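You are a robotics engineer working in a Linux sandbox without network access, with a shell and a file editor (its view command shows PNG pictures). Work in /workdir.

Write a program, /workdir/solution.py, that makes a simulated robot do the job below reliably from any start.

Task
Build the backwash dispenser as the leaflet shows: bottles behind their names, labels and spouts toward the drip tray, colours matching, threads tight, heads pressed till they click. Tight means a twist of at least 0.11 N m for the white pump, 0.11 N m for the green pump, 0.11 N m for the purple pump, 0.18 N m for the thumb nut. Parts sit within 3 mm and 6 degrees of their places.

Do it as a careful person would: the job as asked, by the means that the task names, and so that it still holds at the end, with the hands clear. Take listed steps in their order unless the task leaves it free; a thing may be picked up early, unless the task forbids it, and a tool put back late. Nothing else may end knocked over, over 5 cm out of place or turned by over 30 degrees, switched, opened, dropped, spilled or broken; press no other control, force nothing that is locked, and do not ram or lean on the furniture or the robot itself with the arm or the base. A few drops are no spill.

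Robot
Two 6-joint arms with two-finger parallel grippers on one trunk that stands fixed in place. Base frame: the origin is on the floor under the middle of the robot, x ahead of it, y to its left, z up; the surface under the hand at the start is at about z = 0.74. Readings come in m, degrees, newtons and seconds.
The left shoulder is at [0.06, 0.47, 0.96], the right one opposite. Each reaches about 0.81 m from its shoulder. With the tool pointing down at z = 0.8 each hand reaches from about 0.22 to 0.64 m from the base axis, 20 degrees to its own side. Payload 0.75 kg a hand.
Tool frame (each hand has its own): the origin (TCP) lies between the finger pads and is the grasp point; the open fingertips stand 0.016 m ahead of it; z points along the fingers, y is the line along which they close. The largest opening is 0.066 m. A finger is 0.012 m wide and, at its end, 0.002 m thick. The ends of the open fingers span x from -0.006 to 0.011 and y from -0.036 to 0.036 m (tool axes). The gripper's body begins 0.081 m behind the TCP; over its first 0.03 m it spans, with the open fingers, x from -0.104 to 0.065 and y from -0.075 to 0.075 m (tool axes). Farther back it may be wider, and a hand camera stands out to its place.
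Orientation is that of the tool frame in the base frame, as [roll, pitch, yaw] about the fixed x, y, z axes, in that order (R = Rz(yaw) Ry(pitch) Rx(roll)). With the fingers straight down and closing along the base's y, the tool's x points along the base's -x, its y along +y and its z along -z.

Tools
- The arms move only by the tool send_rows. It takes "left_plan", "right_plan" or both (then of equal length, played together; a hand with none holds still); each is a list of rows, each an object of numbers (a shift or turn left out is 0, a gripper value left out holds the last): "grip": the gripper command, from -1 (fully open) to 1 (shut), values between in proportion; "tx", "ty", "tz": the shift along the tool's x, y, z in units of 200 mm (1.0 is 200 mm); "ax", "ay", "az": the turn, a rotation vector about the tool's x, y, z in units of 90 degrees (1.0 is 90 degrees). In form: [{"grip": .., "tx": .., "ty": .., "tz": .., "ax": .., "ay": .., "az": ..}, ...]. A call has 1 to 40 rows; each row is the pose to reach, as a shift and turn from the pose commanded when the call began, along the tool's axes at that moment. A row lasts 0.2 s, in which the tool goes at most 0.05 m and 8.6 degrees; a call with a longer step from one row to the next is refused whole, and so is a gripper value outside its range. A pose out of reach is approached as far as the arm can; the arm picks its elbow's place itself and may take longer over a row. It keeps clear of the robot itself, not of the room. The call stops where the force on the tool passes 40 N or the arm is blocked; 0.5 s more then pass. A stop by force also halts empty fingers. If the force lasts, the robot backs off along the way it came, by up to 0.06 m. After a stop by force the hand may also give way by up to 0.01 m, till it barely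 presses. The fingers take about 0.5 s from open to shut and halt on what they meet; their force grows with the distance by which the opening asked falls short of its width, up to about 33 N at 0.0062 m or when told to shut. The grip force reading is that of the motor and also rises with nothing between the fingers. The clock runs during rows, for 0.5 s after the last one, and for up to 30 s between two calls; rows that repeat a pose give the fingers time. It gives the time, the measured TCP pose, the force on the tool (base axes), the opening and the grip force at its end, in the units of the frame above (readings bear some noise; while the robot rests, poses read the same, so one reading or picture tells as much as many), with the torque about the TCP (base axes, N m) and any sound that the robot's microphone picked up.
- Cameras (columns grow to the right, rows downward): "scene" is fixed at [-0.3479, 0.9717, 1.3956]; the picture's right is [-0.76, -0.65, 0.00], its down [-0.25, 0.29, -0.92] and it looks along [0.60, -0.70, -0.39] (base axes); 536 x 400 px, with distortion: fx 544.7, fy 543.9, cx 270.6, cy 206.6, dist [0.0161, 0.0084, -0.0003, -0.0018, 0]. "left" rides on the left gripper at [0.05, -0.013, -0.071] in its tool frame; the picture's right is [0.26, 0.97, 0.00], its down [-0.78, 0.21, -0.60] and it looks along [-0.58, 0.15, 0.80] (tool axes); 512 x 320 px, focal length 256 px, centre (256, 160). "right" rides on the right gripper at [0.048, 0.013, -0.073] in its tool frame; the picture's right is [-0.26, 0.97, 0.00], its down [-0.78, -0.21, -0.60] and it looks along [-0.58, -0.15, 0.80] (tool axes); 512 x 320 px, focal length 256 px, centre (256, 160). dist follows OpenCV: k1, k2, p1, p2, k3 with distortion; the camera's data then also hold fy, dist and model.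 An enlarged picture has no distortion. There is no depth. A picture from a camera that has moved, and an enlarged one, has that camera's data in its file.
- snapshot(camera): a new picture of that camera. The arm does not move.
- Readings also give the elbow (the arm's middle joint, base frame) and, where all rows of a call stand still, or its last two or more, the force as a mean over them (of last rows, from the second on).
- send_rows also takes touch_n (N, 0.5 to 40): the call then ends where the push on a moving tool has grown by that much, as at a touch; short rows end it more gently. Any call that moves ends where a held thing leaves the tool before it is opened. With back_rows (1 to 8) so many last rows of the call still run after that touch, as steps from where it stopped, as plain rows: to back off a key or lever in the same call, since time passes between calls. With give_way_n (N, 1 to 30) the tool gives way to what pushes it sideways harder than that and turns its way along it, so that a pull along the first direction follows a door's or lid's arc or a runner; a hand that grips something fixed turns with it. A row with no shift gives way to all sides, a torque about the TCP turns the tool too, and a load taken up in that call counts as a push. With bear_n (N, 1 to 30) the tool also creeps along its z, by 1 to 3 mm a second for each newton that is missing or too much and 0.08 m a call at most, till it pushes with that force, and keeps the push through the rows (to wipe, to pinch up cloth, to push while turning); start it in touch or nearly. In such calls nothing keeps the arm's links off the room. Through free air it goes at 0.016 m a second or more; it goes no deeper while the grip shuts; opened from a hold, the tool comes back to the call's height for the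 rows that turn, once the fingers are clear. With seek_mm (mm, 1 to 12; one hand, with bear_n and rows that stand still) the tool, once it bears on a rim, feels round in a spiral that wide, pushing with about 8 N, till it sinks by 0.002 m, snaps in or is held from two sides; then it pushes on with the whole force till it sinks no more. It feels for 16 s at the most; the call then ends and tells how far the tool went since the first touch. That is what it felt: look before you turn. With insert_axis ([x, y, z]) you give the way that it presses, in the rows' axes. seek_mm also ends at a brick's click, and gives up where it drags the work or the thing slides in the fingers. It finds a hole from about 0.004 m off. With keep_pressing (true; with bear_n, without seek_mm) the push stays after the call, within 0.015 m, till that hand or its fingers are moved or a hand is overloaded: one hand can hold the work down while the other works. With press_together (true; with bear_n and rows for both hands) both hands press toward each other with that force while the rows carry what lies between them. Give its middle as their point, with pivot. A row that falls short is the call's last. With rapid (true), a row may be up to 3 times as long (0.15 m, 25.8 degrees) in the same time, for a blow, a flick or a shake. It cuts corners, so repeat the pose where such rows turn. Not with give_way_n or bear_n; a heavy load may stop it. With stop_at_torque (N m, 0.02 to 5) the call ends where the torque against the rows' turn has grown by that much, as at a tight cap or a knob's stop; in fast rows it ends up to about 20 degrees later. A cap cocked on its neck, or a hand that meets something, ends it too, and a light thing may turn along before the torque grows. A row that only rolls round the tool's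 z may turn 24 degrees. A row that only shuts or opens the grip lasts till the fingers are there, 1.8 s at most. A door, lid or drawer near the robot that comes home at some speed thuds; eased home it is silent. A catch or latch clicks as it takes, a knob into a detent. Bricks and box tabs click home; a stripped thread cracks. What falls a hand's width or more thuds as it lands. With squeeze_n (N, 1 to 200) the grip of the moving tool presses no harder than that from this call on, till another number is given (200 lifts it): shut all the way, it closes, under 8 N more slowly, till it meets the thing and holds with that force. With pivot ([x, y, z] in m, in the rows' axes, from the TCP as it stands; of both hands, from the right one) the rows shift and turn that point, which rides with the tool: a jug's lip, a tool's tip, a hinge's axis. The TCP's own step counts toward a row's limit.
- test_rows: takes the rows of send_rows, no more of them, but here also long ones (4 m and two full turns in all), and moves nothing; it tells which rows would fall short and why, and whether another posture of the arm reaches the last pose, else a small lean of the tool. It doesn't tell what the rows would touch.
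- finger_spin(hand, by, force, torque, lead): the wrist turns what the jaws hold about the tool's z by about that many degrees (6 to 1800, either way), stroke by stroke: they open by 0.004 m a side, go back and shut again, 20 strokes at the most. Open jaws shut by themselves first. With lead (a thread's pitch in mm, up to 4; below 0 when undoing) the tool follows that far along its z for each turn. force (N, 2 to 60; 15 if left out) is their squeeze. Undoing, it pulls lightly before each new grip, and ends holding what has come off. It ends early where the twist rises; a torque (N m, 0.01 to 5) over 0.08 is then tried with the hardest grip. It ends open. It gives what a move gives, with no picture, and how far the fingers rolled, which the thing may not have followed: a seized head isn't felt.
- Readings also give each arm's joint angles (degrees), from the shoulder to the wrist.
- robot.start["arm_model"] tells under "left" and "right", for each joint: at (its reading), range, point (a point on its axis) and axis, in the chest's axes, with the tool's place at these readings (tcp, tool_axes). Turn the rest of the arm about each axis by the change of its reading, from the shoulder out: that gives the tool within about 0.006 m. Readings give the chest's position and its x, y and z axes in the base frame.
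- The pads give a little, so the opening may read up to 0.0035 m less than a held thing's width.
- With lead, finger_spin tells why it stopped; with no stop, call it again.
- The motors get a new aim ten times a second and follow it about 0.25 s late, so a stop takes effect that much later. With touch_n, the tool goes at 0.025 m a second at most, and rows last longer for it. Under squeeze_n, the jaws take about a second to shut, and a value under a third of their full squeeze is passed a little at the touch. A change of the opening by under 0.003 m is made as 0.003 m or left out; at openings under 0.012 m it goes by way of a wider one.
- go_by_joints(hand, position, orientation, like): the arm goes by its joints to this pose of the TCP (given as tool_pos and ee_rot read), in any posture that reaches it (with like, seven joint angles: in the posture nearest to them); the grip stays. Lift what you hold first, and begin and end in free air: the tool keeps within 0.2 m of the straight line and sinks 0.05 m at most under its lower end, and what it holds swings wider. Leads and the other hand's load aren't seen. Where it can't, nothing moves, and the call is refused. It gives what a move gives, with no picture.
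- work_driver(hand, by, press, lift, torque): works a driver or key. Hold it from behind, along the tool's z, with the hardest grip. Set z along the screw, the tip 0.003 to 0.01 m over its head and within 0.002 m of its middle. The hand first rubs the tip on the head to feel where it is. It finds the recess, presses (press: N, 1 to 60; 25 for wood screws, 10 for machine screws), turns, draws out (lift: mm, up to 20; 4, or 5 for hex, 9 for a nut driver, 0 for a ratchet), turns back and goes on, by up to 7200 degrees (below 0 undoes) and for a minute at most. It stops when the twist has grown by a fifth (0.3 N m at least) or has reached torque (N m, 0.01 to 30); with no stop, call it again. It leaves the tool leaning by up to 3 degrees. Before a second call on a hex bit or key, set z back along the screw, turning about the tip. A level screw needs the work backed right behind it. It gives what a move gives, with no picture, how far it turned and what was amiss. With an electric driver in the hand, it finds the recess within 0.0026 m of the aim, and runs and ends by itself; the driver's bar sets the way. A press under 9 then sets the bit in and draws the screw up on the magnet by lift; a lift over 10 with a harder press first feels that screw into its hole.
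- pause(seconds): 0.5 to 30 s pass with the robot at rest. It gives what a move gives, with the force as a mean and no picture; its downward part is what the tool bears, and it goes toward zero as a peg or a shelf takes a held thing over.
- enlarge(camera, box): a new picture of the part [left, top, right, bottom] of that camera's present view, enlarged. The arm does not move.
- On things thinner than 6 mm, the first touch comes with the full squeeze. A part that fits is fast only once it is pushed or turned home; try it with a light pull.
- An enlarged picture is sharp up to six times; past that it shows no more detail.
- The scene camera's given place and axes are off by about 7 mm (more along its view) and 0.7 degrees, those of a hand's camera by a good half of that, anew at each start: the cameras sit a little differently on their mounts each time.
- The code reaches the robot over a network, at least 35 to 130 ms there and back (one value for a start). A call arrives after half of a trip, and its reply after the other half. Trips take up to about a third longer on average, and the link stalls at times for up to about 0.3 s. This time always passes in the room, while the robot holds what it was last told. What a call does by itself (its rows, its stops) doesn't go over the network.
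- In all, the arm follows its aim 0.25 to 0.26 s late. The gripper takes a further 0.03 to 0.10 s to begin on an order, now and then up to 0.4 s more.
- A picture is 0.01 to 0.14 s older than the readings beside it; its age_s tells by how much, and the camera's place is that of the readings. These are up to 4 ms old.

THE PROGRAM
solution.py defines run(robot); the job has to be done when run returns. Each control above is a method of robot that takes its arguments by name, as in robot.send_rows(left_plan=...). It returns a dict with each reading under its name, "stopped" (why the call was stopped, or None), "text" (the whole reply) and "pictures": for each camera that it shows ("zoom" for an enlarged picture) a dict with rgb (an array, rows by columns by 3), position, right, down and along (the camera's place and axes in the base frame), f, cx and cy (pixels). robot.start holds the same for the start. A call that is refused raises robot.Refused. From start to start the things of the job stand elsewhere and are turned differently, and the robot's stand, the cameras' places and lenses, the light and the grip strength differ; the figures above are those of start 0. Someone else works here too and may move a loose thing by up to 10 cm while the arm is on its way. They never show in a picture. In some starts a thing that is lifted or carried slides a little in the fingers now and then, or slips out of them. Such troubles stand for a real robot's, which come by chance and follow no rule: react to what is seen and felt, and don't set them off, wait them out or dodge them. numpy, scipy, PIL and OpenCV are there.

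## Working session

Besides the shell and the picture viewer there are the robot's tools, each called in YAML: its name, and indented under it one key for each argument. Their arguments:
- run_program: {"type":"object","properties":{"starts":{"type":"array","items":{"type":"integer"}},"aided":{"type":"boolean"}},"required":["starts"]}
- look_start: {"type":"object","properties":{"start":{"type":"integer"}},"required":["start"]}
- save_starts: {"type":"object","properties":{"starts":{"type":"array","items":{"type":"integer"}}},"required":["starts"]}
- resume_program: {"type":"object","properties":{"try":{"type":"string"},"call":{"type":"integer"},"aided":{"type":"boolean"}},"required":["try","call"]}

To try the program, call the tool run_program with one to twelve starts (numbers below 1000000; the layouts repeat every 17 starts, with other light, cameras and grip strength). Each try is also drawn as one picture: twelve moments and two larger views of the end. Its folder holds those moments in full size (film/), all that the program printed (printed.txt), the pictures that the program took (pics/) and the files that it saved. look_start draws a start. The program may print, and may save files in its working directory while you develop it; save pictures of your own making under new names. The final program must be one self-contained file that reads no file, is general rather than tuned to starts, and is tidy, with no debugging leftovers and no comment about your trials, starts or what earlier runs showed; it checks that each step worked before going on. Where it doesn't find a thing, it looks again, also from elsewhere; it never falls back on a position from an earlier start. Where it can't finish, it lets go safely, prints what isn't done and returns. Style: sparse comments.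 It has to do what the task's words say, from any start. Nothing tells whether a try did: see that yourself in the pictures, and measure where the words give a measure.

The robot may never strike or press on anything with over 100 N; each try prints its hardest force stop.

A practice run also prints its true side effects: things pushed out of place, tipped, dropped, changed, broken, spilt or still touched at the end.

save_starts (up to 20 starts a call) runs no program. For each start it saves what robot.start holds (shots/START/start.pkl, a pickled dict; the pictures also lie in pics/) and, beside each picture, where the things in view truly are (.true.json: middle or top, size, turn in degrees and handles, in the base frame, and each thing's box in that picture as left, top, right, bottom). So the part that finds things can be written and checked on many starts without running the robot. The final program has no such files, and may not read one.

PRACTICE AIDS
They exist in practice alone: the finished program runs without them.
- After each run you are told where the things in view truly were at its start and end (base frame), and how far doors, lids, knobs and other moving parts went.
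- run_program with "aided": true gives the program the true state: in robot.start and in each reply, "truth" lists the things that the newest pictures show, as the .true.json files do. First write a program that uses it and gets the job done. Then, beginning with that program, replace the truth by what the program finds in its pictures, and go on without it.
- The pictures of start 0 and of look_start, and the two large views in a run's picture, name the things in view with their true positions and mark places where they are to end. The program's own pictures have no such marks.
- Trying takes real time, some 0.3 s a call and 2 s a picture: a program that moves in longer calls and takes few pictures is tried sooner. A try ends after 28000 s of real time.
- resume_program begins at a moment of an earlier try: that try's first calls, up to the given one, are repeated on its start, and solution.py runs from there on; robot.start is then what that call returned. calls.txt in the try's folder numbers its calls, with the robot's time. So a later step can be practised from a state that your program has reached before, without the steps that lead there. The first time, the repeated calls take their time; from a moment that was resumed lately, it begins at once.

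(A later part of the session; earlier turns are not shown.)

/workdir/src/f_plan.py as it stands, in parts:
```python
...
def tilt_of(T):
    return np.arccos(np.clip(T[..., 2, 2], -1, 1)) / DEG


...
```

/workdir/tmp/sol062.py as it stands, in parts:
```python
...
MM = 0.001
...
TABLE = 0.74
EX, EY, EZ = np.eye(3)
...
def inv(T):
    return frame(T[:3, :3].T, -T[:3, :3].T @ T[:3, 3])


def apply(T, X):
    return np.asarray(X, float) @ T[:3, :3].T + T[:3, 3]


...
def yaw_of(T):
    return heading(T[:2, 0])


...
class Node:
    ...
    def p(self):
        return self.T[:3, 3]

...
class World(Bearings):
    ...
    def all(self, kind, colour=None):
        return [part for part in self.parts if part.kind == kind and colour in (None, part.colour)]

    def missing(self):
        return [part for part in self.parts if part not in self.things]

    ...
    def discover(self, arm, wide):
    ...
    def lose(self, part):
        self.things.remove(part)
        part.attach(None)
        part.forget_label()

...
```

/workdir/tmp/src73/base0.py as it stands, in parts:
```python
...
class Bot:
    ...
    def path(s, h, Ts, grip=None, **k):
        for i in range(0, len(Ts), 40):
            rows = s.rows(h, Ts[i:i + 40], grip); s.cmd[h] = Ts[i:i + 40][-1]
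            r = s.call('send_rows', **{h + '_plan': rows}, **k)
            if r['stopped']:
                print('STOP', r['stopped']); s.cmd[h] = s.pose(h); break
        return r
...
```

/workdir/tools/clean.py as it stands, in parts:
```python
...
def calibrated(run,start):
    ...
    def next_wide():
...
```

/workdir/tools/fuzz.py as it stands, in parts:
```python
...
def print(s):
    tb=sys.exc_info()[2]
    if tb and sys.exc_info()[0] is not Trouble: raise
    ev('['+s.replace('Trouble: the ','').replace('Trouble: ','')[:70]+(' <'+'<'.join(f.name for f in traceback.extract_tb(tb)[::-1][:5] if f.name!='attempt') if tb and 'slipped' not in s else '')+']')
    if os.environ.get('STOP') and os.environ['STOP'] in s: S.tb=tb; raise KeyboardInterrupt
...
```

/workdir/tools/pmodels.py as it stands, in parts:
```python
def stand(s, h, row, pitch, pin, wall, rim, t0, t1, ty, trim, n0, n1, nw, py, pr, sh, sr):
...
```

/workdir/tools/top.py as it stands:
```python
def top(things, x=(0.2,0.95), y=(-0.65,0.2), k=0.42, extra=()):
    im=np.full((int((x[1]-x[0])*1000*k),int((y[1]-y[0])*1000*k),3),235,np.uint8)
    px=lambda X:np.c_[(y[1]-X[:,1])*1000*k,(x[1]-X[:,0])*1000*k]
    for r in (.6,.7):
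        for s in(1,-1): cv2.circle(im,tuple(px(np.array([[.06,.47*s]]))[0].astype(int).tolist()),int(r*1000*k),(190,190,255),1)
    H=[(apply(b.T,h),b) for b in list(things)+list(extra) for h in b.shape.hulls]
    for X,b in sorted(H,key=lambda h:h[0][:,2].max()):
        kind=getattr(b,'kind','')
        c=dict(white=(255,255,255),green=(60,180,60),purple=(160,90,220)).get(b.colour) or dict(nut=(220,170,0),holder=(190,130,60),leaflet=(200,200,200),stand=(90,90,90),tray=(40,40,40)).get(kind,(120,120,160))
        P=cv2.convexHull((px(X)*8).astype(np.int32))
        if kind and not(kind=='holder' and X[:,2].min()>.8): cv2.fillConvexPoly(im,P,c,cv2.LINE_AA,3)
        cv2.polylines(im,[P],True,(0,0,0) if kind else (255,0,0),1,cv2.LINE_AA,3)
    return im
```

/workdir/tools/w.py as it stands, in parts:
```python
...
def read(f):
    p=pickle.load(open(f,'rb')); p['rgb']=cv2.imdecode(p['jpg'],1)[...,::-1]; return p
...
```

View /workdir/tmp/a.png

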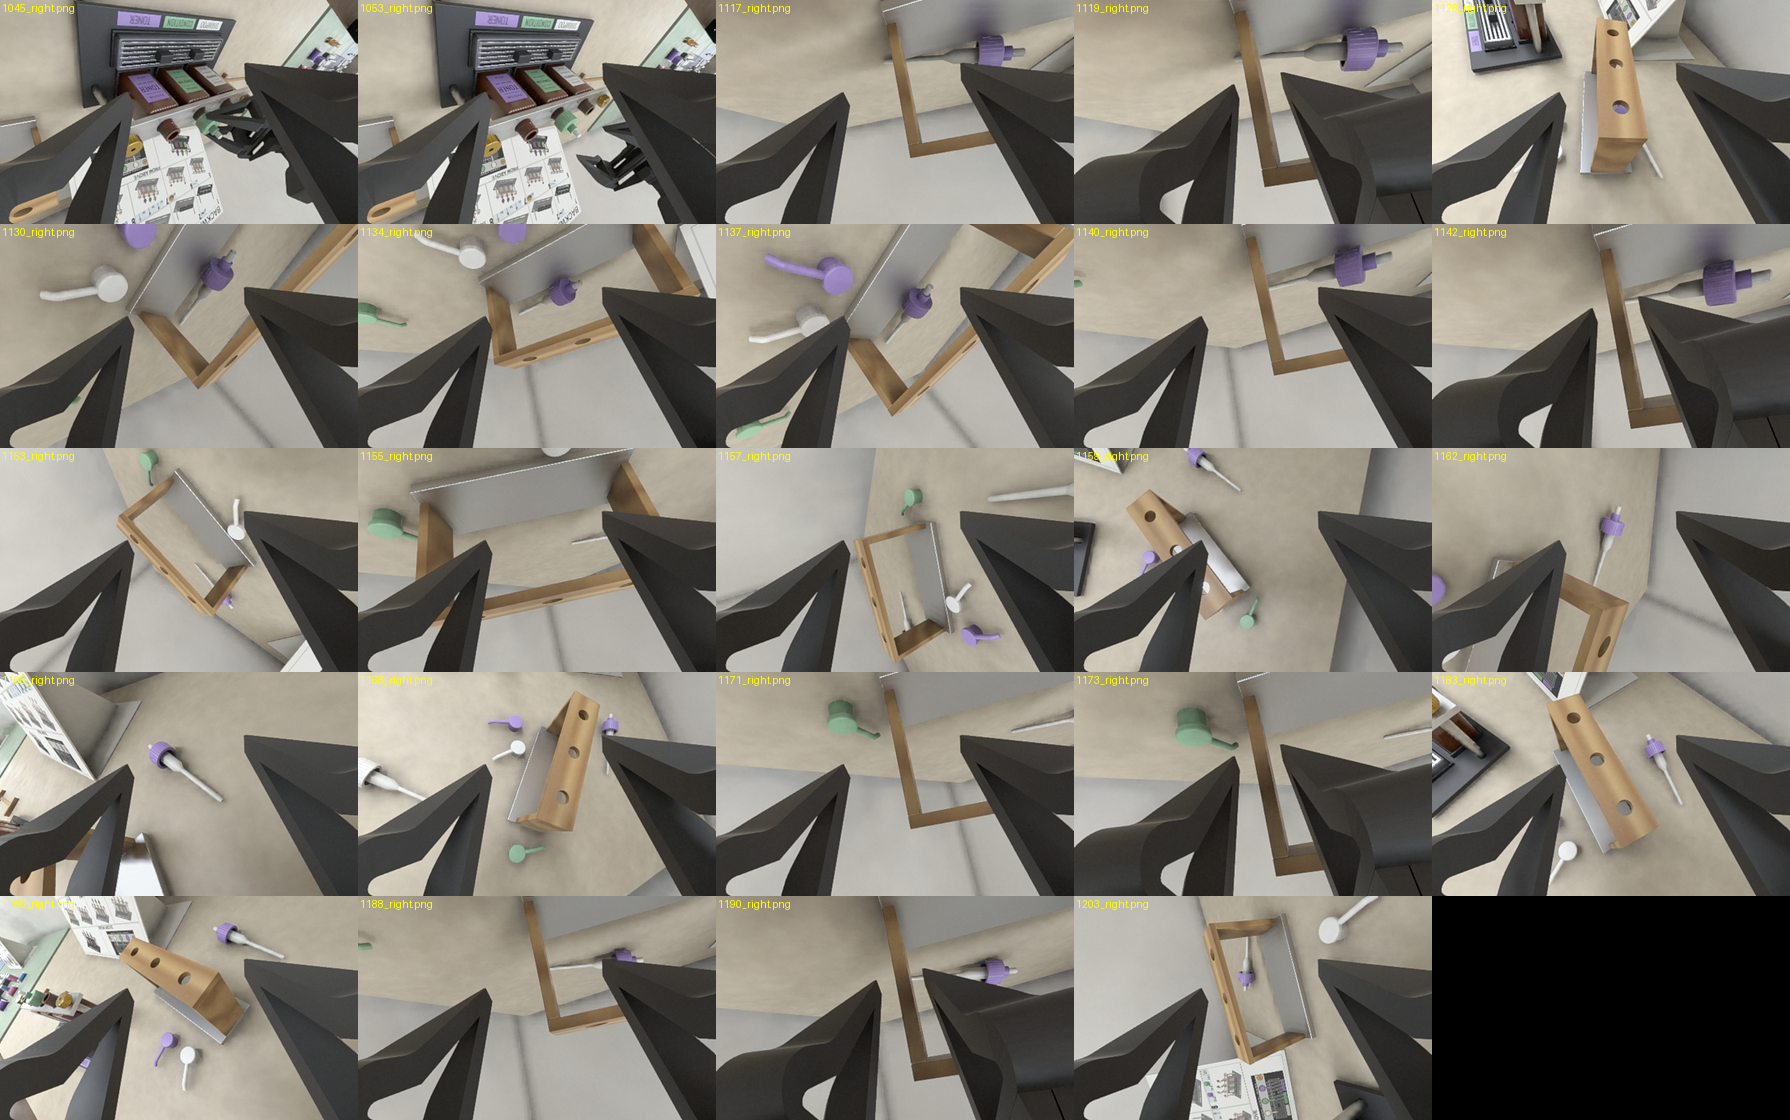

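```bash
cd /workdir; export OMP_NUM_THREADS=1 OPENBLAS_NUM_THREADS=1; for d in runs/0[345]*; do s=${d##*start}; if [ $((s%17)) = 1 ] && grep -q ' drag ' $d/out.txt 2>/dev/null; then echo == $d; grep -E " drag |purple pump" $d/out.txt | grep -E "drag|recheck|plan|take" | cut -c1-175 | head -8; fi; done 2>&1 | tail -45
cat > tmp/m76.py <<'E'
exec(open('/workdir/tools/clean.py').read()); exec(open('/workdir/tools/top.py').read())
w=calibrated(62,341)
w.bench=w.stand.T; w.bounds=w.stand.p[1]-.62,w.stand.p[1]+.7; w.floor=TABLE
def at(n,gap=66):
    w.k=[i for i,f in enumerate(w.F) if os.path.basename(f).startswith('%d_'%n)][0]-1
    for a in w.arms: a.gap=gap
    return w.next_wide()
w.parts=w.all('holder')+w.all('pump','purple')+w.all('head')+w.all('pump','white')
ims=[];out=[]
while w.missing() and w.k<200:
    a,wide=w.next_wide(); w.discover(a,wide)
def snap():
    print([(b,(b.p/MM).round(),round(yaw_of(b.T)),round(tilt_of(b.T))) for b in w.parts[:2]],(apply(inv(w.parts[0].T)@w.parts[1].T,.01*EZ)/MM).round(1),w.missing()); ims.append(top(w.things,k=.8,x=(.4,.95),y=(-.55,.1))); out.append([(b.kind,b.colour,b.T) for b in w.things])
snap()
for ns in (1128,1130,1134,1137),(1153,1155,1157,1159,1162,1165,1168):
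    for b in w.parts[:2]: w.lose(b)
    for n in ns: a,wide=at(n); w.discover(a,wide)
    snap()
pickle.dump(dict(stages=out,errors=[a.errors for a in w.arms]),open('/workdir/keep/s341.pkl','wb'))
cv2.imwrite('/workdir/tmp/a.png',np.hstack(ims)[...,::-1])
E
python3 tmp/m76.py
```

```text
== runs/031_start69
[1096] drag ('[692.5 -49.5 739.9] yaw 2.9 tilt 0.1', '[691.7 -48.2 739.8] yaw 4.8 tilt 0.1')
[1098] recheck (False, purple pump, False, '[ 736.8 -195.   764.8] yaw 108.6 tilt 75.3')
[1113] recheck (False, purple pump, True, '[730.9 -41.9 757.9] yaw 94.9 tilt 90.9')
[1130] recheck (True, purple pump, True, '[728.1 -64.6 763.6] yaw 101.9 tilt 75.3')
[1133] recheck (True, purple pump, False, '[727.9 -66.2 762.8] yaw 102.0 tilt 76.1')
[1151] drag ('[ 698.8 -183.8  739.9] yaw 6.5 tilt 0.0', '[ 703.3 -187.7  740. ] yaw 4.8 tilt 0.1')
== runs/033_start103
[118] recheck (True, purple pump, False, '[ 734.5 -200.2  764.2] yaw 89.9 tilt 75.8')
[1011] drag ('[ 686.6 -187.9  739.9] yaw -14.1 tilt 0.0', '[ 687.8 -187.5  739.9] yaw -15.4 tilt 0.1')
[1015] recheck (False, purple pump, False, '[ 714.8 -210.2  764.7] yaw 102.0 tilt 75.8')
[1018] recheck (True, purple pump, False, '[ 715.8 -209.8  763.6] yaw 102.1 tilt 75.7')
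[1021] recheck (True, purple pump, False, '[ 717.  -210.3  762.6] yaw 102.1 tilt 75.5')
[1051] drag ('[ 624.1 -309.   740. ] yaw -39.2 tilt 0.0', '[ 622.6 -311.   739.8] yaw -40.8 tilt 0.0')
[1055] recheck (False, purple pump, False, '[ 674.7 -338.8  755.4] yaw 156.0 tilt 80.6')
[1058] recheck (True, purple pump, False, '[ 674.8 -338.2  754.9] yaw 156.0 tilt 80.5')
== runs/036_start137
[130] recheck (True, purple pump, False, '[ 735.6 -201.   764.5] yaw 95.9 tilt 76.3')
[1124] drag ('[ 696.8 -186.4  739.9] yaw -4.3 tilt 0.1', '[ 696.7 -187.9  740. ] yaw -5.3 tilt 0.1')
[1128] recheck (False, purple pump, False, '[ 729.2 -205.3  765.7] yaw 107.6 tilt 76.1')
[1131] recheck (True, purple pump, False, '[ 731.  -204.8  763.8] yaw 112.9 tilt 75.5')
[1134] recheck (True, purple pump, False, '[ 732.5 -204.4  762.8] yaw 112.7 tilt 75.1')
[1147] drag < shift_holder < uncover < fetch < bring < install < attempt
[1151] recheck (False, purple pump, True, '[ 732.5 -204.4  762.8] yaw 112.7 tilt 75.1')
[1157] recheck (True, purple pump, False, '[ 737.  -219.8  762.9] yaw 96.1 tilt 75.8')
== runs/038_start154
[117] recheck (False, purple pump, True, '[ 742.1 -201.4  767. ] yaw 102.0 tilt 75.9')
[123] recheck (True, purple pump, False, '[ 738.8 -200.2  760.7] yaw 102.2 tilt 73.9')
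[987] drag ('[ 688.1 -183.2  739.9] yaw -13.7 tilt 0.0', '[ 689.2 -186.7  740. ] yaw -15.4 tilt 0.0')
[991] recheck (False, purple pump, False, '[ 720.8 -209.9  763.8] yaw 102.0 tilt 75.7')
[994] recheck (True, purple pump, False, '[ 720.6 -209.6  764.1] yaw 108.0 tilt 75.9')
[997] recheck (True, purple pump, False, '[ 721.1 -209.7  762.6] yaw 107.9 tilt 75.6')
[1027] drag ('[ 623.9 -300.3  739.9] yaw -38.3 tilt 0.1', '[ 625.  -306.8  740.1] yaw -40.4 tilt 0.0')
[1032] recheck (False, purple pump, True, '[ 642.5 -345.2  762.7] yaw 81.1 tilt 75.6')
== runs/049_start205
[123] recheck (True, purple pump, False, '[ 734.8 -200.5  763.5] yaw 107.9 tilt 75.8')
[1068] drag ('[ 688.9 -187.4  739.9] yaw -14.2 tilt 0.0', '[ 687.9 -187.4  740. ] yaw -15.4 tilt 0.0')
[1072] recheck (False, purple pump, False, '[ 717.4 -208.6  762.4] yaw 108.0 tilt 75.2')
[1075] recheck (True, purple pump, False, '[ 718.5 -208.7  762.7] yaw 108.1 tilt 75.6')
[1078] recheck (True, purple pump, False, '[ 720.4 -210.3  763.8] yaw 108.3 tilt 76.1')
[1092] drag ('[ 635.6 -292.4  740. ] yaw -34.8 tilt 0.1', '[ 637.3 -294.9  739.9] yaw -37.1 tilt 0.0')
[1097] recheck (False, purple pump, False, '[ 673.3 -322.4  762.1] yaw 149.8 tilt 76.0')
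[1100] recheck (True, purple pump, False, '[ 674.2 -326.6  761.7] yaw 149.9 tilt 76.0')Traceback (most recent call last):
  File "/workdir/tmp/m76.py", line 2, in <module>
    w=calibrated(62,341)
  File "<string>", line 8, in calibrated
  File "<string>", line 4, in __init__
FileNotFoundError: [Errno 2] No such file or directory: '/workdir/shots/341/start.pkl'
```

View /workdir/tmp/a.png

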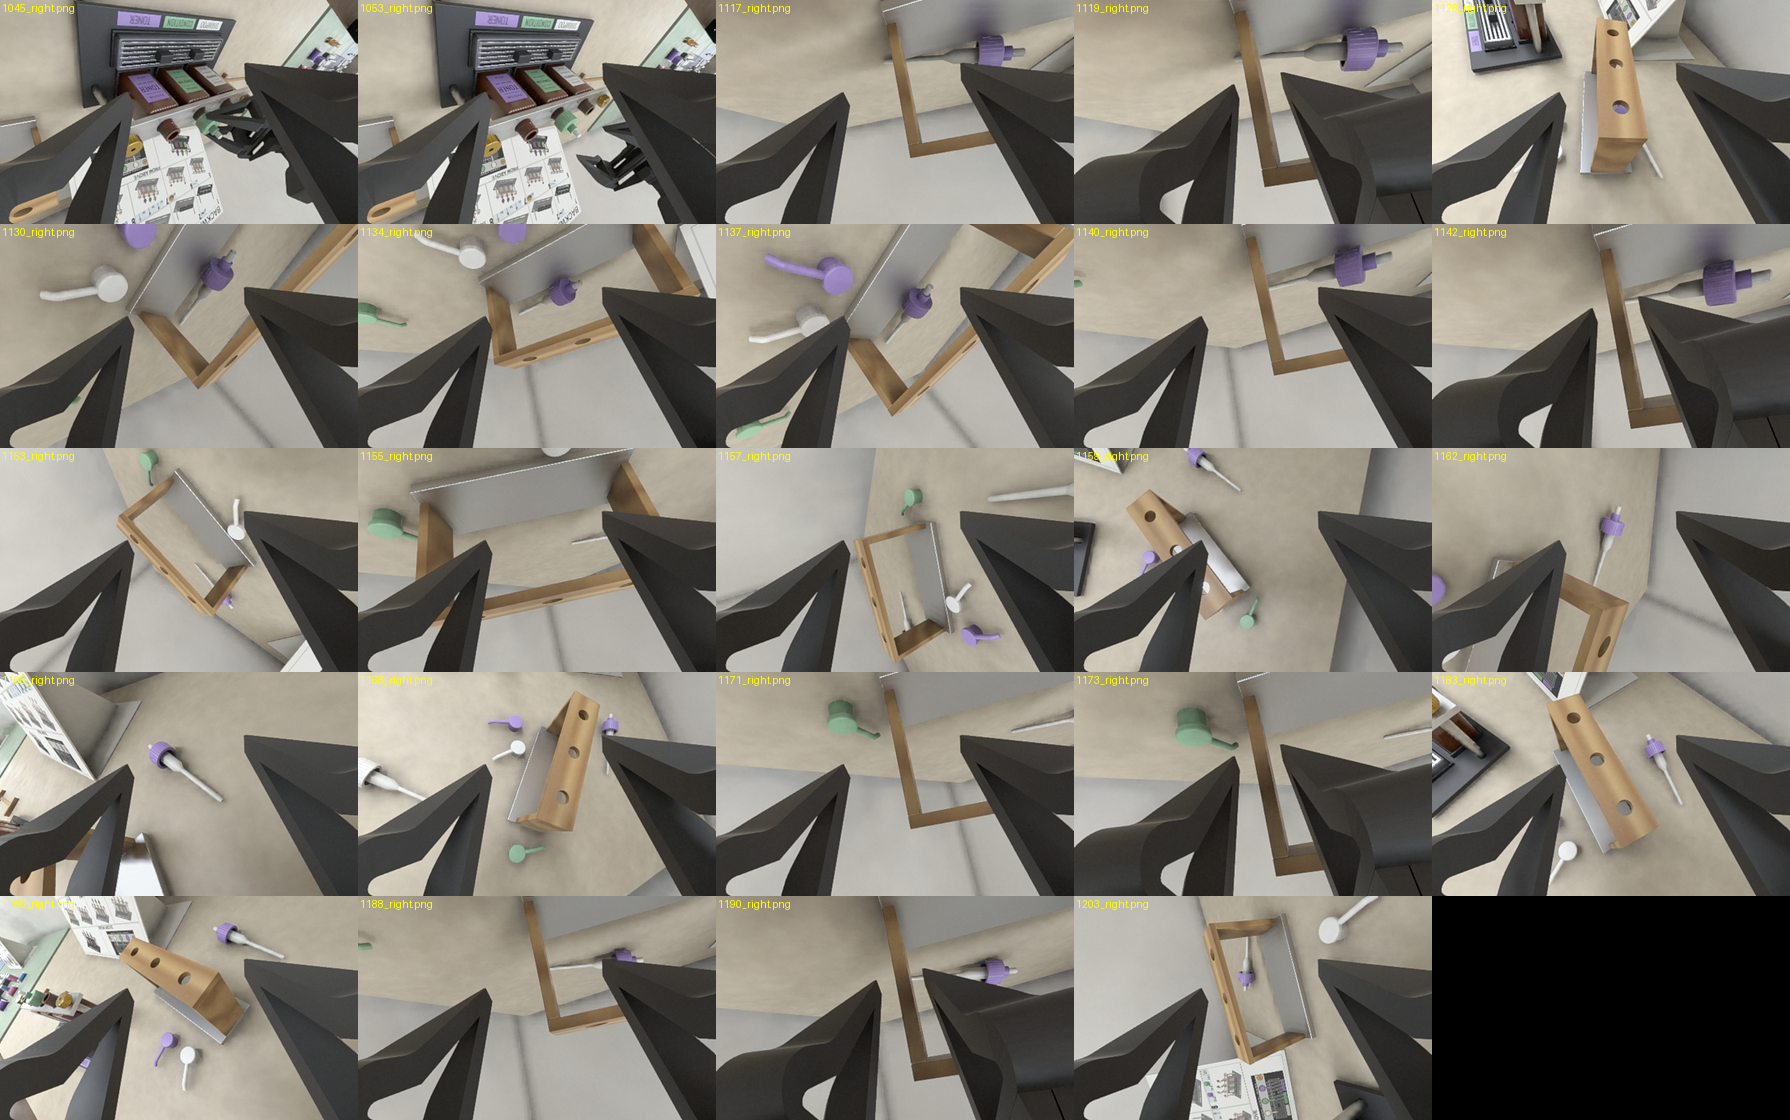

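```bash
cd /workdir && cmp solution.py tmp/sol062.py && echo same && wc solution.py && ls runs | tail -5 && ls runs/062* | head -30
```

```text
same
  2930  18293 143574 solution.py
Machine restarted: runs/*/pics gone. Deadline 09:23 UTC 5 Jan
solution.py may hold a probe: restore with tools/build.sh. Investigating label misread of 311 (resume 053_start311 call 71/79)
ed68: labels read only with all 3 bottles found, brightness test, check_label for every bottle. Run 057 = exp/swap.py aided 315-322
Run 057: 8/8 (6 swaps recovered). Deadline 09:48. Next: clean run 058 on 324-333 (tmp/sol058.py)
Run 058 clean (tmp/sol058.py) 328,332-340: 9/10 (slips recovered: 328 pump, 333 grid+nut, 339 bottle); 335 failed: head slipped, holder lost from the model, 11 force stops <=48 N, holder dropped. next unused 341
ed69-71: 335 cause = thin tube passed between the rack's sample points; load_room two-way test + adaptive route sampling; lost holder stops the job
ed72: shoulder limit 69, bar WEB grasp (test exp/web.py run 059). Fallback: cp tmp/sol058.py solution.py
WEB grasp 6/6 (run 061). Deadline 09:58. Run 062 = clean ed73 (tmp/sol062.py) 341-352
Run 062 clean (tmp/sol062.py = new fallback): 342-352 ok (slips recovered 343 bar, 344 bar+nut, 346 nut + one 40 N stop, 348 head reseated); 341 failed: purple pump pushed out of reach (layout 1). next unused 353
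062_start348
062_start349
062_start350
062_start351
062_start352
runs/062_start341:
calls.txt
film
film.png
pics
printed.txt
solution.py

runs/062_start342:
calls.txt
film
film.png
pics
printed.txt
solution.py

runs/062_start343:
calls.txt
film
film.png
pics
printed.txt
solution.py

runs/062_start344:
calls.txt
film
film.png
pics
printed.txt
```

save_starts:
  starts: [341]

```text
shots/341: start.pkl, pics/000_scene.true.json, pics/000_right.true.json, pics/000_left.true.json
```

```bash
cd /workdir && cat tmp/m76.py && python3 tmp/m76.py; cat runs/062_start341/printed.txt; cat runs/062_start341/calls.txt | cut -c1-200 | head -80
```

```text
exec(open('/workdir/tools/clean.py').read()); exec(open('/workdir/tools/top.py').read())
w=calibrated(62,341)
w.bench=w.stand.T; w.bounds=w.stand.p[1]-.62,w.stand.p[1]+.7; w.floor=TABLE
def at(n,gap=66):
    w.k=[i for i,f in enumerate(w.F) if os.path.basename(f).startswith('%d_'%n)][0]-1
    for a in w.arms: a.gap=gap
    return w.next_wide()
w.parts=w.all('holder')+w.all('pump','purple')+w.all('head')+w.all('pump','white')
ims=[];out=[]
while w.missing() and w.k<200:
    a,wide=w.next_wide(); w.discover(a,wide)
def snap():
    print([(b,(b.p/MM).round(),round(yaw_of(b.T)),round(tilt_of(b.T))) for b in w.parts[:2]],(apply(inv(w.parts[0].T)@w.parts[1].T,.01*EZ)/MM).round(1),w.missing()); ims.append(top(w.things,k=.8,x=(.4,.95),y=(-.55,.1))); out.append([(b.kind,b.colour,b.T) for b in w.things])
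snap()
for ns in (1128,1130,1134,1137),(1153,1155,1157,1159,1162,1165,1168):
    for b in w.parts[:2]: w.lose(b)
    for n in ns: a,wide=at(n); w.discover(a,wide)
    snap()
pickle.dump(dict(stages=out,errors=[a.errors for a in w.arms]),open('/workdir/keep/s341.pkl','wb'))
cv2.imwrite('/workdir/tmp/a.png',np.hstack(ims)[...,::-1])
[(holder, array([ 703., -187.,  740.]), 5, 0), (purple pump, array([ 735., -200.,  764.]), 96, 75)] [30.  -5.3 26.4] []
[(holder, array([ 690., -185.,  740.]), 165, 0), (purple pump, array([ 720., -206.,  764.]), 108, 76)] [-30.1   4.9  26.7] []
[(holder, array([ 636., -286.,  740.]), 145, 0), (purple pump, array([ 815., -224.,  754.]), 66, 84)] [-109.1 -163.5   15.6] []
Trouble: the purple pump is out of reach.
Trouble: the purple pump is out of reach.
Trouble: the purple pump is out of reach.
Trouble: the purple pump is out of reach.
Trouble: the purple pump is out of reach.
Trouble: the purple pump is out of reach.
Trouble: the purple pump is out of reach.
Not done: fitting the purple pump, and the steps after it.
1 2.9 s send_rows
2 5.5 s send_rows
3 6.2 s go_by_joints
4 7.4 s send_rows
5 7.5 s snapshot
6 8.4 s send_rows
7 8.5 s snapshot
8 9.5 s send_rows
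9 9.5 s snapshot
10 13.0 s send_rows
11 13.1 s snapshot
12 19.9 s send_rows
13 20.0 s snapshot
14 27.1 s send_rows
15 27.2 s snapshot
16 36.2 s send_rows
17 38.4 s send_rows
18 38.4 s snapshot
19 47.3 s send_rows
20 49.1 s send_rows
21 49.1 s snapshot
22 53.4 s send_rows
23 54.1 s send_rows
24 55.0 s go_by_joints
25 56.1 s send_rows
26 56.2 s snapshot
27 57.1 s send_rows
28 57.2 s snapshot
29 58.2 s send_rows
30 58.2 s snapshot
31 61.9 s send_rows
32 62.0 s snapshot
33 69.9 s send_rows
34 70.0 s snapshot
35 70.2 s enlarge
36 78.4 s send_rows
37 78.4 s snapshot
38 79.9 s send_rows
39 80.0 s snapshot
40 82.9 s send_rows
41 83.0 s snapshot
42 85.4 s send_rows
43 85.4 s snapshot
44 85.6 s enlarge
45 86.1 s enlarge
46 86.5 s enlarge
47 87.7 s enlarge
48 88.0 s enlarge
49 88.7 s enlarge
50 88.9 s enlarge
51 90.3 s enlarge
52 91.0 s enlarge
53 91.2 s enlarge
54 98.4 s send_rows
55 98.5 s snapshot
56 98.7 s enlarge
57 99.1 s enlarge
58 99.9 s enlarge
59 101.0 s enlarge
60 101.7 s enlarge
61 102.3 s enlarge
62 107.5 s send_rows
63 107.6 s snapshot
64 108.2 s enlarge
65 108.5 s enlarge
66 109.1 s enlarge
67 109.3 s enlarge
68 110.0 s enlarge
69 110.7 s enlarge
70 111.4 s enlarge
71 118.3 s send_rows
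72 121.9 s send_rows
73 122.0 s snapshot
74 122.1 s enlarge
75 122.7 s enlarge
76 123.4 s enlarge
77 124.3 s enlarge
78 125.0 s enlarge
79 125.6 s enlarge
80 130.8 s send_rows
```

```bash
cd /workdir && cat src/j_clear.py
```

```text
# ---------------------------------------------------------------- fetching parts

SLOT = dict(white=PITCH, green=0, purple=-PITCH)
RISE = dict(tray=0.035, grid=0.05, bottle=0.06, bar=0.045, nut=0.04, pump=0.125, head=0.035)
COLLAR_Z, HEAD_Z = 122.2, 29.0


def swerve(start, goals):
    """A cost for turning a part more than it has to be."""
    turns = np.array([norm(rvec(inv(start) @ T)) for T in goals])
    return (turns - turns.min()) / 2.5


def footprint(body, T):
    """The room that a body takes up as it is lifted."""
    return [Node(shift(z=z * MM) @ T, None, body.shape) for z in range(6, 45, 6)]


def rides(part, holder):
    """Whether the part's bulk rests on the holder's foot."""
    x, y, z = apply(inv(holder.T) @ part.T, 10 * MM * EZ) / MM
    return part.kind in SMALL and abs(x) < 39 and abs(y) < 99 and z > (21 if part.kind == 'pump' else 16)


class Fetching(Handling):
    def __init__(self, robot):
        super().__init__(robot)
        self.holder_trail = []

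    def place(self, part):
        """Where the part belongs."""
        y = SLOT.get(part.colour, 0)
        if part.kind == 'nut':
            y = POST if part is self.all('nut')[0] else -POST
        x, z = dict(tray=(TRAY_X, PLATE), grid=(TRAY_X, PLATE + 4), bottle=(ROW, PLATE), bar=(ROW, BAR_Z),
                    nut=(ROW, BAR_Z + 8), pump=(ROW, COLLAR_Z), head=(ROW, COLLAR_Z + HEAD_Z))[part.kind]
        return self.stand.T @ shift(x * MM, y * MM, z * MM)

    def goals(self, part):
        step = dict(bottle=360, head=360, nut=10, pump=10).get(part.kind, 180)
        return [self.place(part) @ turn(EZ, yaw) for yaw in range(0, 360, step)]

    def stops(self, part, avoid, sideways=False, slack=0):
        """Free places on the table for the part, askew by about so many degrees, and what speaks against each."""
        space, lyings = Space([b for b in self.things if b is not part] + list(avoid), self.bounds), [np.eye(4)]
        if sideways or part.kind == 'pump':
            axis, tilt = part.T[:3, 2], dict(pump=86, bottle=90, bar=50).get(part.kind, 102)
            lyings = [align(axis, apply(turn(EZ, way) @ turn(EY, tilt), EZ)) @ frame(part.T) @ shift(z=-10 * MM)
                      for way in ([heading(axis)] if abs(axis[2]) < 0.7 or part.kind == 'bar' else range(0, 360, 45))]
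        poses, costs = [], []
        for x, y in itertools.product(np.arange(-0.22, 0, 0.035), np.sinh(np.arange(-7, 8) * 0.25) * 0.16):
            for yaw in range(0, 360, 30):
                lying = untwist(self.chance.normal(0, margins(0, slack))) @ lyings[self.chance.integers(len(lyings))]
                T = self.bench @ flat(x, y, 0, yaw) @ grounded(part.shape, lying)
                C = apply(T, part.shape.corners)
                base = C[part.shape.corners[:, 2] >= 0]
                if self.inland(base).min() > 0.015 and C[:, 0].min() > 0.21:
                    room = space.room(part.shape, T, 0.05)[0]
                    if room > 12:
                        poses.append(T)
                        costs.append(((50 - room) / 30) ** 2 + max(0.09 - self.inland(base).min(), 0) / 0.04)
        if not poses:
            raise Trouble(f'there is no room to put the {part} down')
        return poses, np.array(costs)

    def plan(self, part, avoid=None):
        """The next move for a part; with bodies to avoid, it is one to a place on the table."""
        planner, goals, rise = Planner(self.arms, part, self.space(part)), self.goals(part), RISE[part.kind]
        toppled = part.kind != 'pump' and tilt_of(part.T) > 25
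        move = planner.direct(part.T, goals, rise, extra=swerve(part.T, goals)) if avoid is None and not toppled else None
        if not move or move.cost > 5:
            stops, costs = self.stops(part, avoid or ())
            limit = move.cost - 2.5 if move else np.inf
            move = planner.relay(part.T, stops, costs + swerve(part.T, stops), goals, rise, limit) or move
            if toppled and not move and part.kind not in ('tray', 'grid'):
                lying, costs = self.stops(part, avoid or (), True)
                falls_flat = part.kind == 'bar'
                move = planner.relay(part.T, lying, costs, (lying if falls_flat else stops)[::5], 0.04)
        return move

    def access(self, part, without=(), extra=()):
        bodies = [b for b in self.things if b is not part and b not in without] + list(extra)
        return Planner(self.arms, part, Space(bodies, self.bounds)).easiest([part.T])

    def in_the_way(self, part, spare):
        """The loose things that keep the hand from the part, and the room that it needs."""
        near = [b for b in self.loose() if b not in (part, spare) and norm(b.middle - part.middle) < 0.28]
        above = [b for b in near if b.kind == 'pump' and part.kind != 'holder'
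                 and max(overlap(b, f) for f in footprint(part, part.T)) > 0]
        least, hand = self.access(part, near)
        if not hand:
            raise Trouble(f'the {part} is out of reach')
        if self.access(part, above)[0] < least + 4:
            near = above
        for b in sorted(near, key=lambda b: -b.shape.radius):
            bearable = max(least + 2, 7) if b.kind == 'holder' else least + 4
            if b not in above and self.access(part, [c for c in near if c is not b])[0] < bearable:
                near = [c for c in near if c is not b]
        hand = self.access(part, near)[1]
        return near, [Node(shift(z=-z) @ hand.T, None, hand.shape) for z in (0, 0.02)]

    def uncover(self, part, avoid=(), depth=0, spare=None):
        blockers, room = self.in_the_way(part, spare) if depth < 3 else ([], [])
        for b in sorted(blockers, key=lambda b: b.kind == 'holder'):
            if b.kind == 'holder':
                self.shift_holder(b, part, [*avoid, *room], depth)
            else:
                self.set_aside(b, [*avoid, *room], depth + 1)

    def holder_moves(self, holder, part):
        """What the holder can sweep, sliding along its length or swinging by one end, and the things in the way."""
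        slides = [[about(r * EX, turn(EZ, side * d / r / DEG)) for d in np.arange(0.02, 0.3, 0.02)]
                  for side in pm(1) for r in np.sign(-holder.T[0, 0]) * np.array([100, 0.6, 0.3])]
        swings = [[about(y * EY, turn(EZ, side * a)) for a in range(10, 91, 10)] for side in pm(1) for y in pm(0.04)]
        others = [b for b in self.things if b not in (holder, part) and not rides(b, holder)]
        for way, pushes in zip(slides + swings, [False] * 6 + [not rides(part, holder)] * 4):
            swept = []
            for T in way:
                swept = swept + [Node(holder.T @ T, None, holder.shape)]
                hit = [b for b in others if max(overlap(b, s) for s in swept) > -8]
                if (any(b.kind not in SMALL or b.parent for b in hit) or self.inland(swept[-1].p) < 0.065
                        or pushes and overlap(part, swept[-1]) > max(overlap(part, holder), -3) + 1):
                    break
                yield swept, hit

    def shift_holder(self, holder, part, avoid, depth):
        """Moves the holder till the part can be reached."""
        planner, best, home = Planner(self.arms, holder, self.space(*self.loose())), (np.inf,), part.T
        riders = [b for b in self.loose() if rides(b, holder)]
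        for swept, hit in list(self.holder_moves(holder, part)):
            motion = swept[-1].T @ inv(holder.T)
            part.T = motion @ home if part in riders else home
            cost = self.access(part, self.loose(), swept[-2:])[0] + 1.5 * len(hit) + 0.1 * len(swept)
            part.T = home
            if cost < best[0]:
                move = planner.along([holder.T] + [s.T for s in swept])
                cost += 0.3 * (move.cost if move else 12 + planner.easiest([swept[-1].T], 0)[0])
            best = min(best, (cost, swept, hit, motion), key=lambda b: b[0])
        if best[0] == np.inf:
            raise Trouble(f'the holder cannot be got away from the {part}')
        _, swept, hit, motion = best
        for b in hit:
            if self.access(b, [c for c in self.loose() if c is not holder])[0] < 20:
                self.set_aside(b, [*avoid, *swept], depth + 1)
        self.uncover(holder, [*avoid, *swept], depth + 1, part)
        touched = [b for b in self.loose() if b is not holder and max(overlap(b, s) for s in swept) > -10]
        self.holder_trail.append(holder.T)
        self.rough.update(touched)
        self.drag(holder, swept[-1].T)
        for b in riders:
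            b.T = motion @ b.T
        for b in touched:
            self.inspect(b)

    def drag(self, holder, goal):
        for _ in range(6):
            goal = min((goal, goal @ turn(EZ, 180)), key=lambda T: abs(yaw_of(inv(T) @ holder.T)))
            if norm(holder.p - goal[:3, 3]) < 0.018 and abs(yaw_of(inv(goal) @ holder.T)) < 8:
                return
            planner = Planner(self.arms, holder, self.space(holder))
            moves = [(planner.along([glide(holder.T, goal, share * k / 6) for k in range(7)]), share)
                     for share in (1, 0.75, 0.5, 0.3)]
            move = min(moves, key=lambda m: m[0].cost - 25 * m[1] if m[0] else np.inf)[0]
            if not move:
                break
            if self.take(holder, move):
                *via, target = [self.carrying(move.arm, glide(holder.T, move.goal, k / 6)) for k in range(1, 7)]
                self.haul(move.arm, target, via)
                self.withdraw(move.arm, self.release(move.arm))
                holder.T = flat(*holder.p[:2], TABLE, yaw_of(holder.T))
            self.inspect(holder)
        raise Trouble('the holder does not go where it should')

    def draw_in(self, bottle):
        """Drags a bottle that has fallen out of reach nearer."""
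        planner, best = Planner(self.arms, bottle, self.space(bottle)), (np.inf, None)
        raised, lower = shift(z=TABLE + 0.08 - bottle.p[2]) @ bottle.T, shift(z=-0.025)
        for bearing, length in itertools.product(range(-60, 61, 15), (0.05, 0.08)):
            step = apply(turn(EZ, bearing), -length * EX)
            way = [shift(*share * step) @ raised for share in (0, 0.5, 1)]
            if min(planner.space.room(bottle.shape, T)[0] for T in way) > 5 and (move := planner.along([bottle.T] + way)):
                cost = move.cost + min(planner.easiest([lower @ move.goal])[0], 40) + 100 * step[0]
                best = min(best, (cost, move), key=lambda b: b[0])
        move = best[1]
        if move and self.take(bottle, move):
            *via, end = [T @ move.grasp for T in (raised, move.goal, lower @ move.goal)]
            move.arm.slide(end, 0.12, via, free=False)
            self.withdraw(move.arm, self.release(move.arm))
            self.lose(bottle)
            self.regain()
            self.inspect(bottle)

    def fetch(self, part, avoid=None, depth=0):
        """Lifts the part for its next move, which it returns."""
        for _ in range(5):
            self.regain()
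            if part in self.rough or part.fallen:
                self.inspect(part)
            if part.kind == 'bottle' and tilt_of(part.T) > 45 and self.access(part, self.loose())[0] > 20:
                self.draw_in(part)
            if part.kind == 'bottle' and tilt_of(part.T) < 25 and not self.seek_label(part):
                part.T, part.faces, avoid = part.T @ turn(EZ, 90 * min(part.faces)), {0, 1, 2, 3}, avoid or ()
            self.uncover(part, avoid or (), depth)
            move = self.plan(part, avoid)
            if move and self.take(part, move):
                self.lift(move.arm, max(self.depth_in_seat(part), 0.05))
                return move
            self.rough.add(part)
        raise Trouble(f'the {part} cannot be picked up')

    def depth_in_seat(self, part):
        """How far the part has to rise to be clear of its seat."""
        d = part.p - self.place(part)[:3, 3]
        return max(RISE[part.kind] - d[2], 0) if norm(d[:2]) < 0.03 else 0

    def carry(self, arm, goal, grasp, rise, choice):
        """Takes the held part to some height over the goal, or over another of a choice if it has slid in the fingers."""
        for attempt in range(3):
            if goal is None or (np.abs(twist(grasp @ arm.load)) > margins(6, 6)).any():
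                goals, costs = choice()
                planner, ease = Planner(self.arms, arm.held, self.space(arm.held)), shift(z=5 * MM)
                cost, hand = planner.easiest(ease @ goals, rise - 5 * MM, costs + swerve(arm.held.T, goals))
                if cost > 40:
                    return None
                goal, grasp = inv(ease) @ hand.T @ arm.load, inv(arm.load)
            elif attempt:
                break
            self.go(arm, arm.joints(self.carrying(arm, shift(z=rise) @ goal)), 0.7)
            self.measure(arm)
        return goal

    def lay_down(self, arm, goal=None, grasp=None, avoid=()):
        part = arm.held
        lying = tilt_of(part.T if goal is None else goal) > 40 and part.kind not in ('tray', 'grid')
        for sideways, slack in (lying, 0), (lying, 0), (not lying and part.kind in SMALL, 0), (lying, 8), (lying, 20):
            goal = self.carry(arm, goal, grasp, 0.04, lambda: self.stops(part, avoid, sideways, slack))
            if goal is not None:
                self.put_down(arm, goal)
                if slack:
                    part.fallen = True
                    self.lose(part)
                    self.regain()
                return
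        raise Trouble(f'the {part} cannot be put down')

    def set_aside(self, part, avoid, depth=0):
        move = self.fetch(part, avoid, depth)
        self.lay_down(move.arm, move.goal, move.grasp, avoid)

    def bring(self, part):
        """Gets the part over its seat; gives the arm that holds it and its goal."""
        for _ in range(6):
            move = self.fetch(part)
            if not move.then:
                move.goal = self.carry(move.arm, move.goal, move.grasp, RISE[part.kind], lambda: (self.goals(part), 0))
                if move.goal is not None:
                    return move.arm, move.goal
            self.lay_down(move.arm, move.goal, move.grasp)
        raise Trouble(f'no grasp takes the {part} to its place')
```

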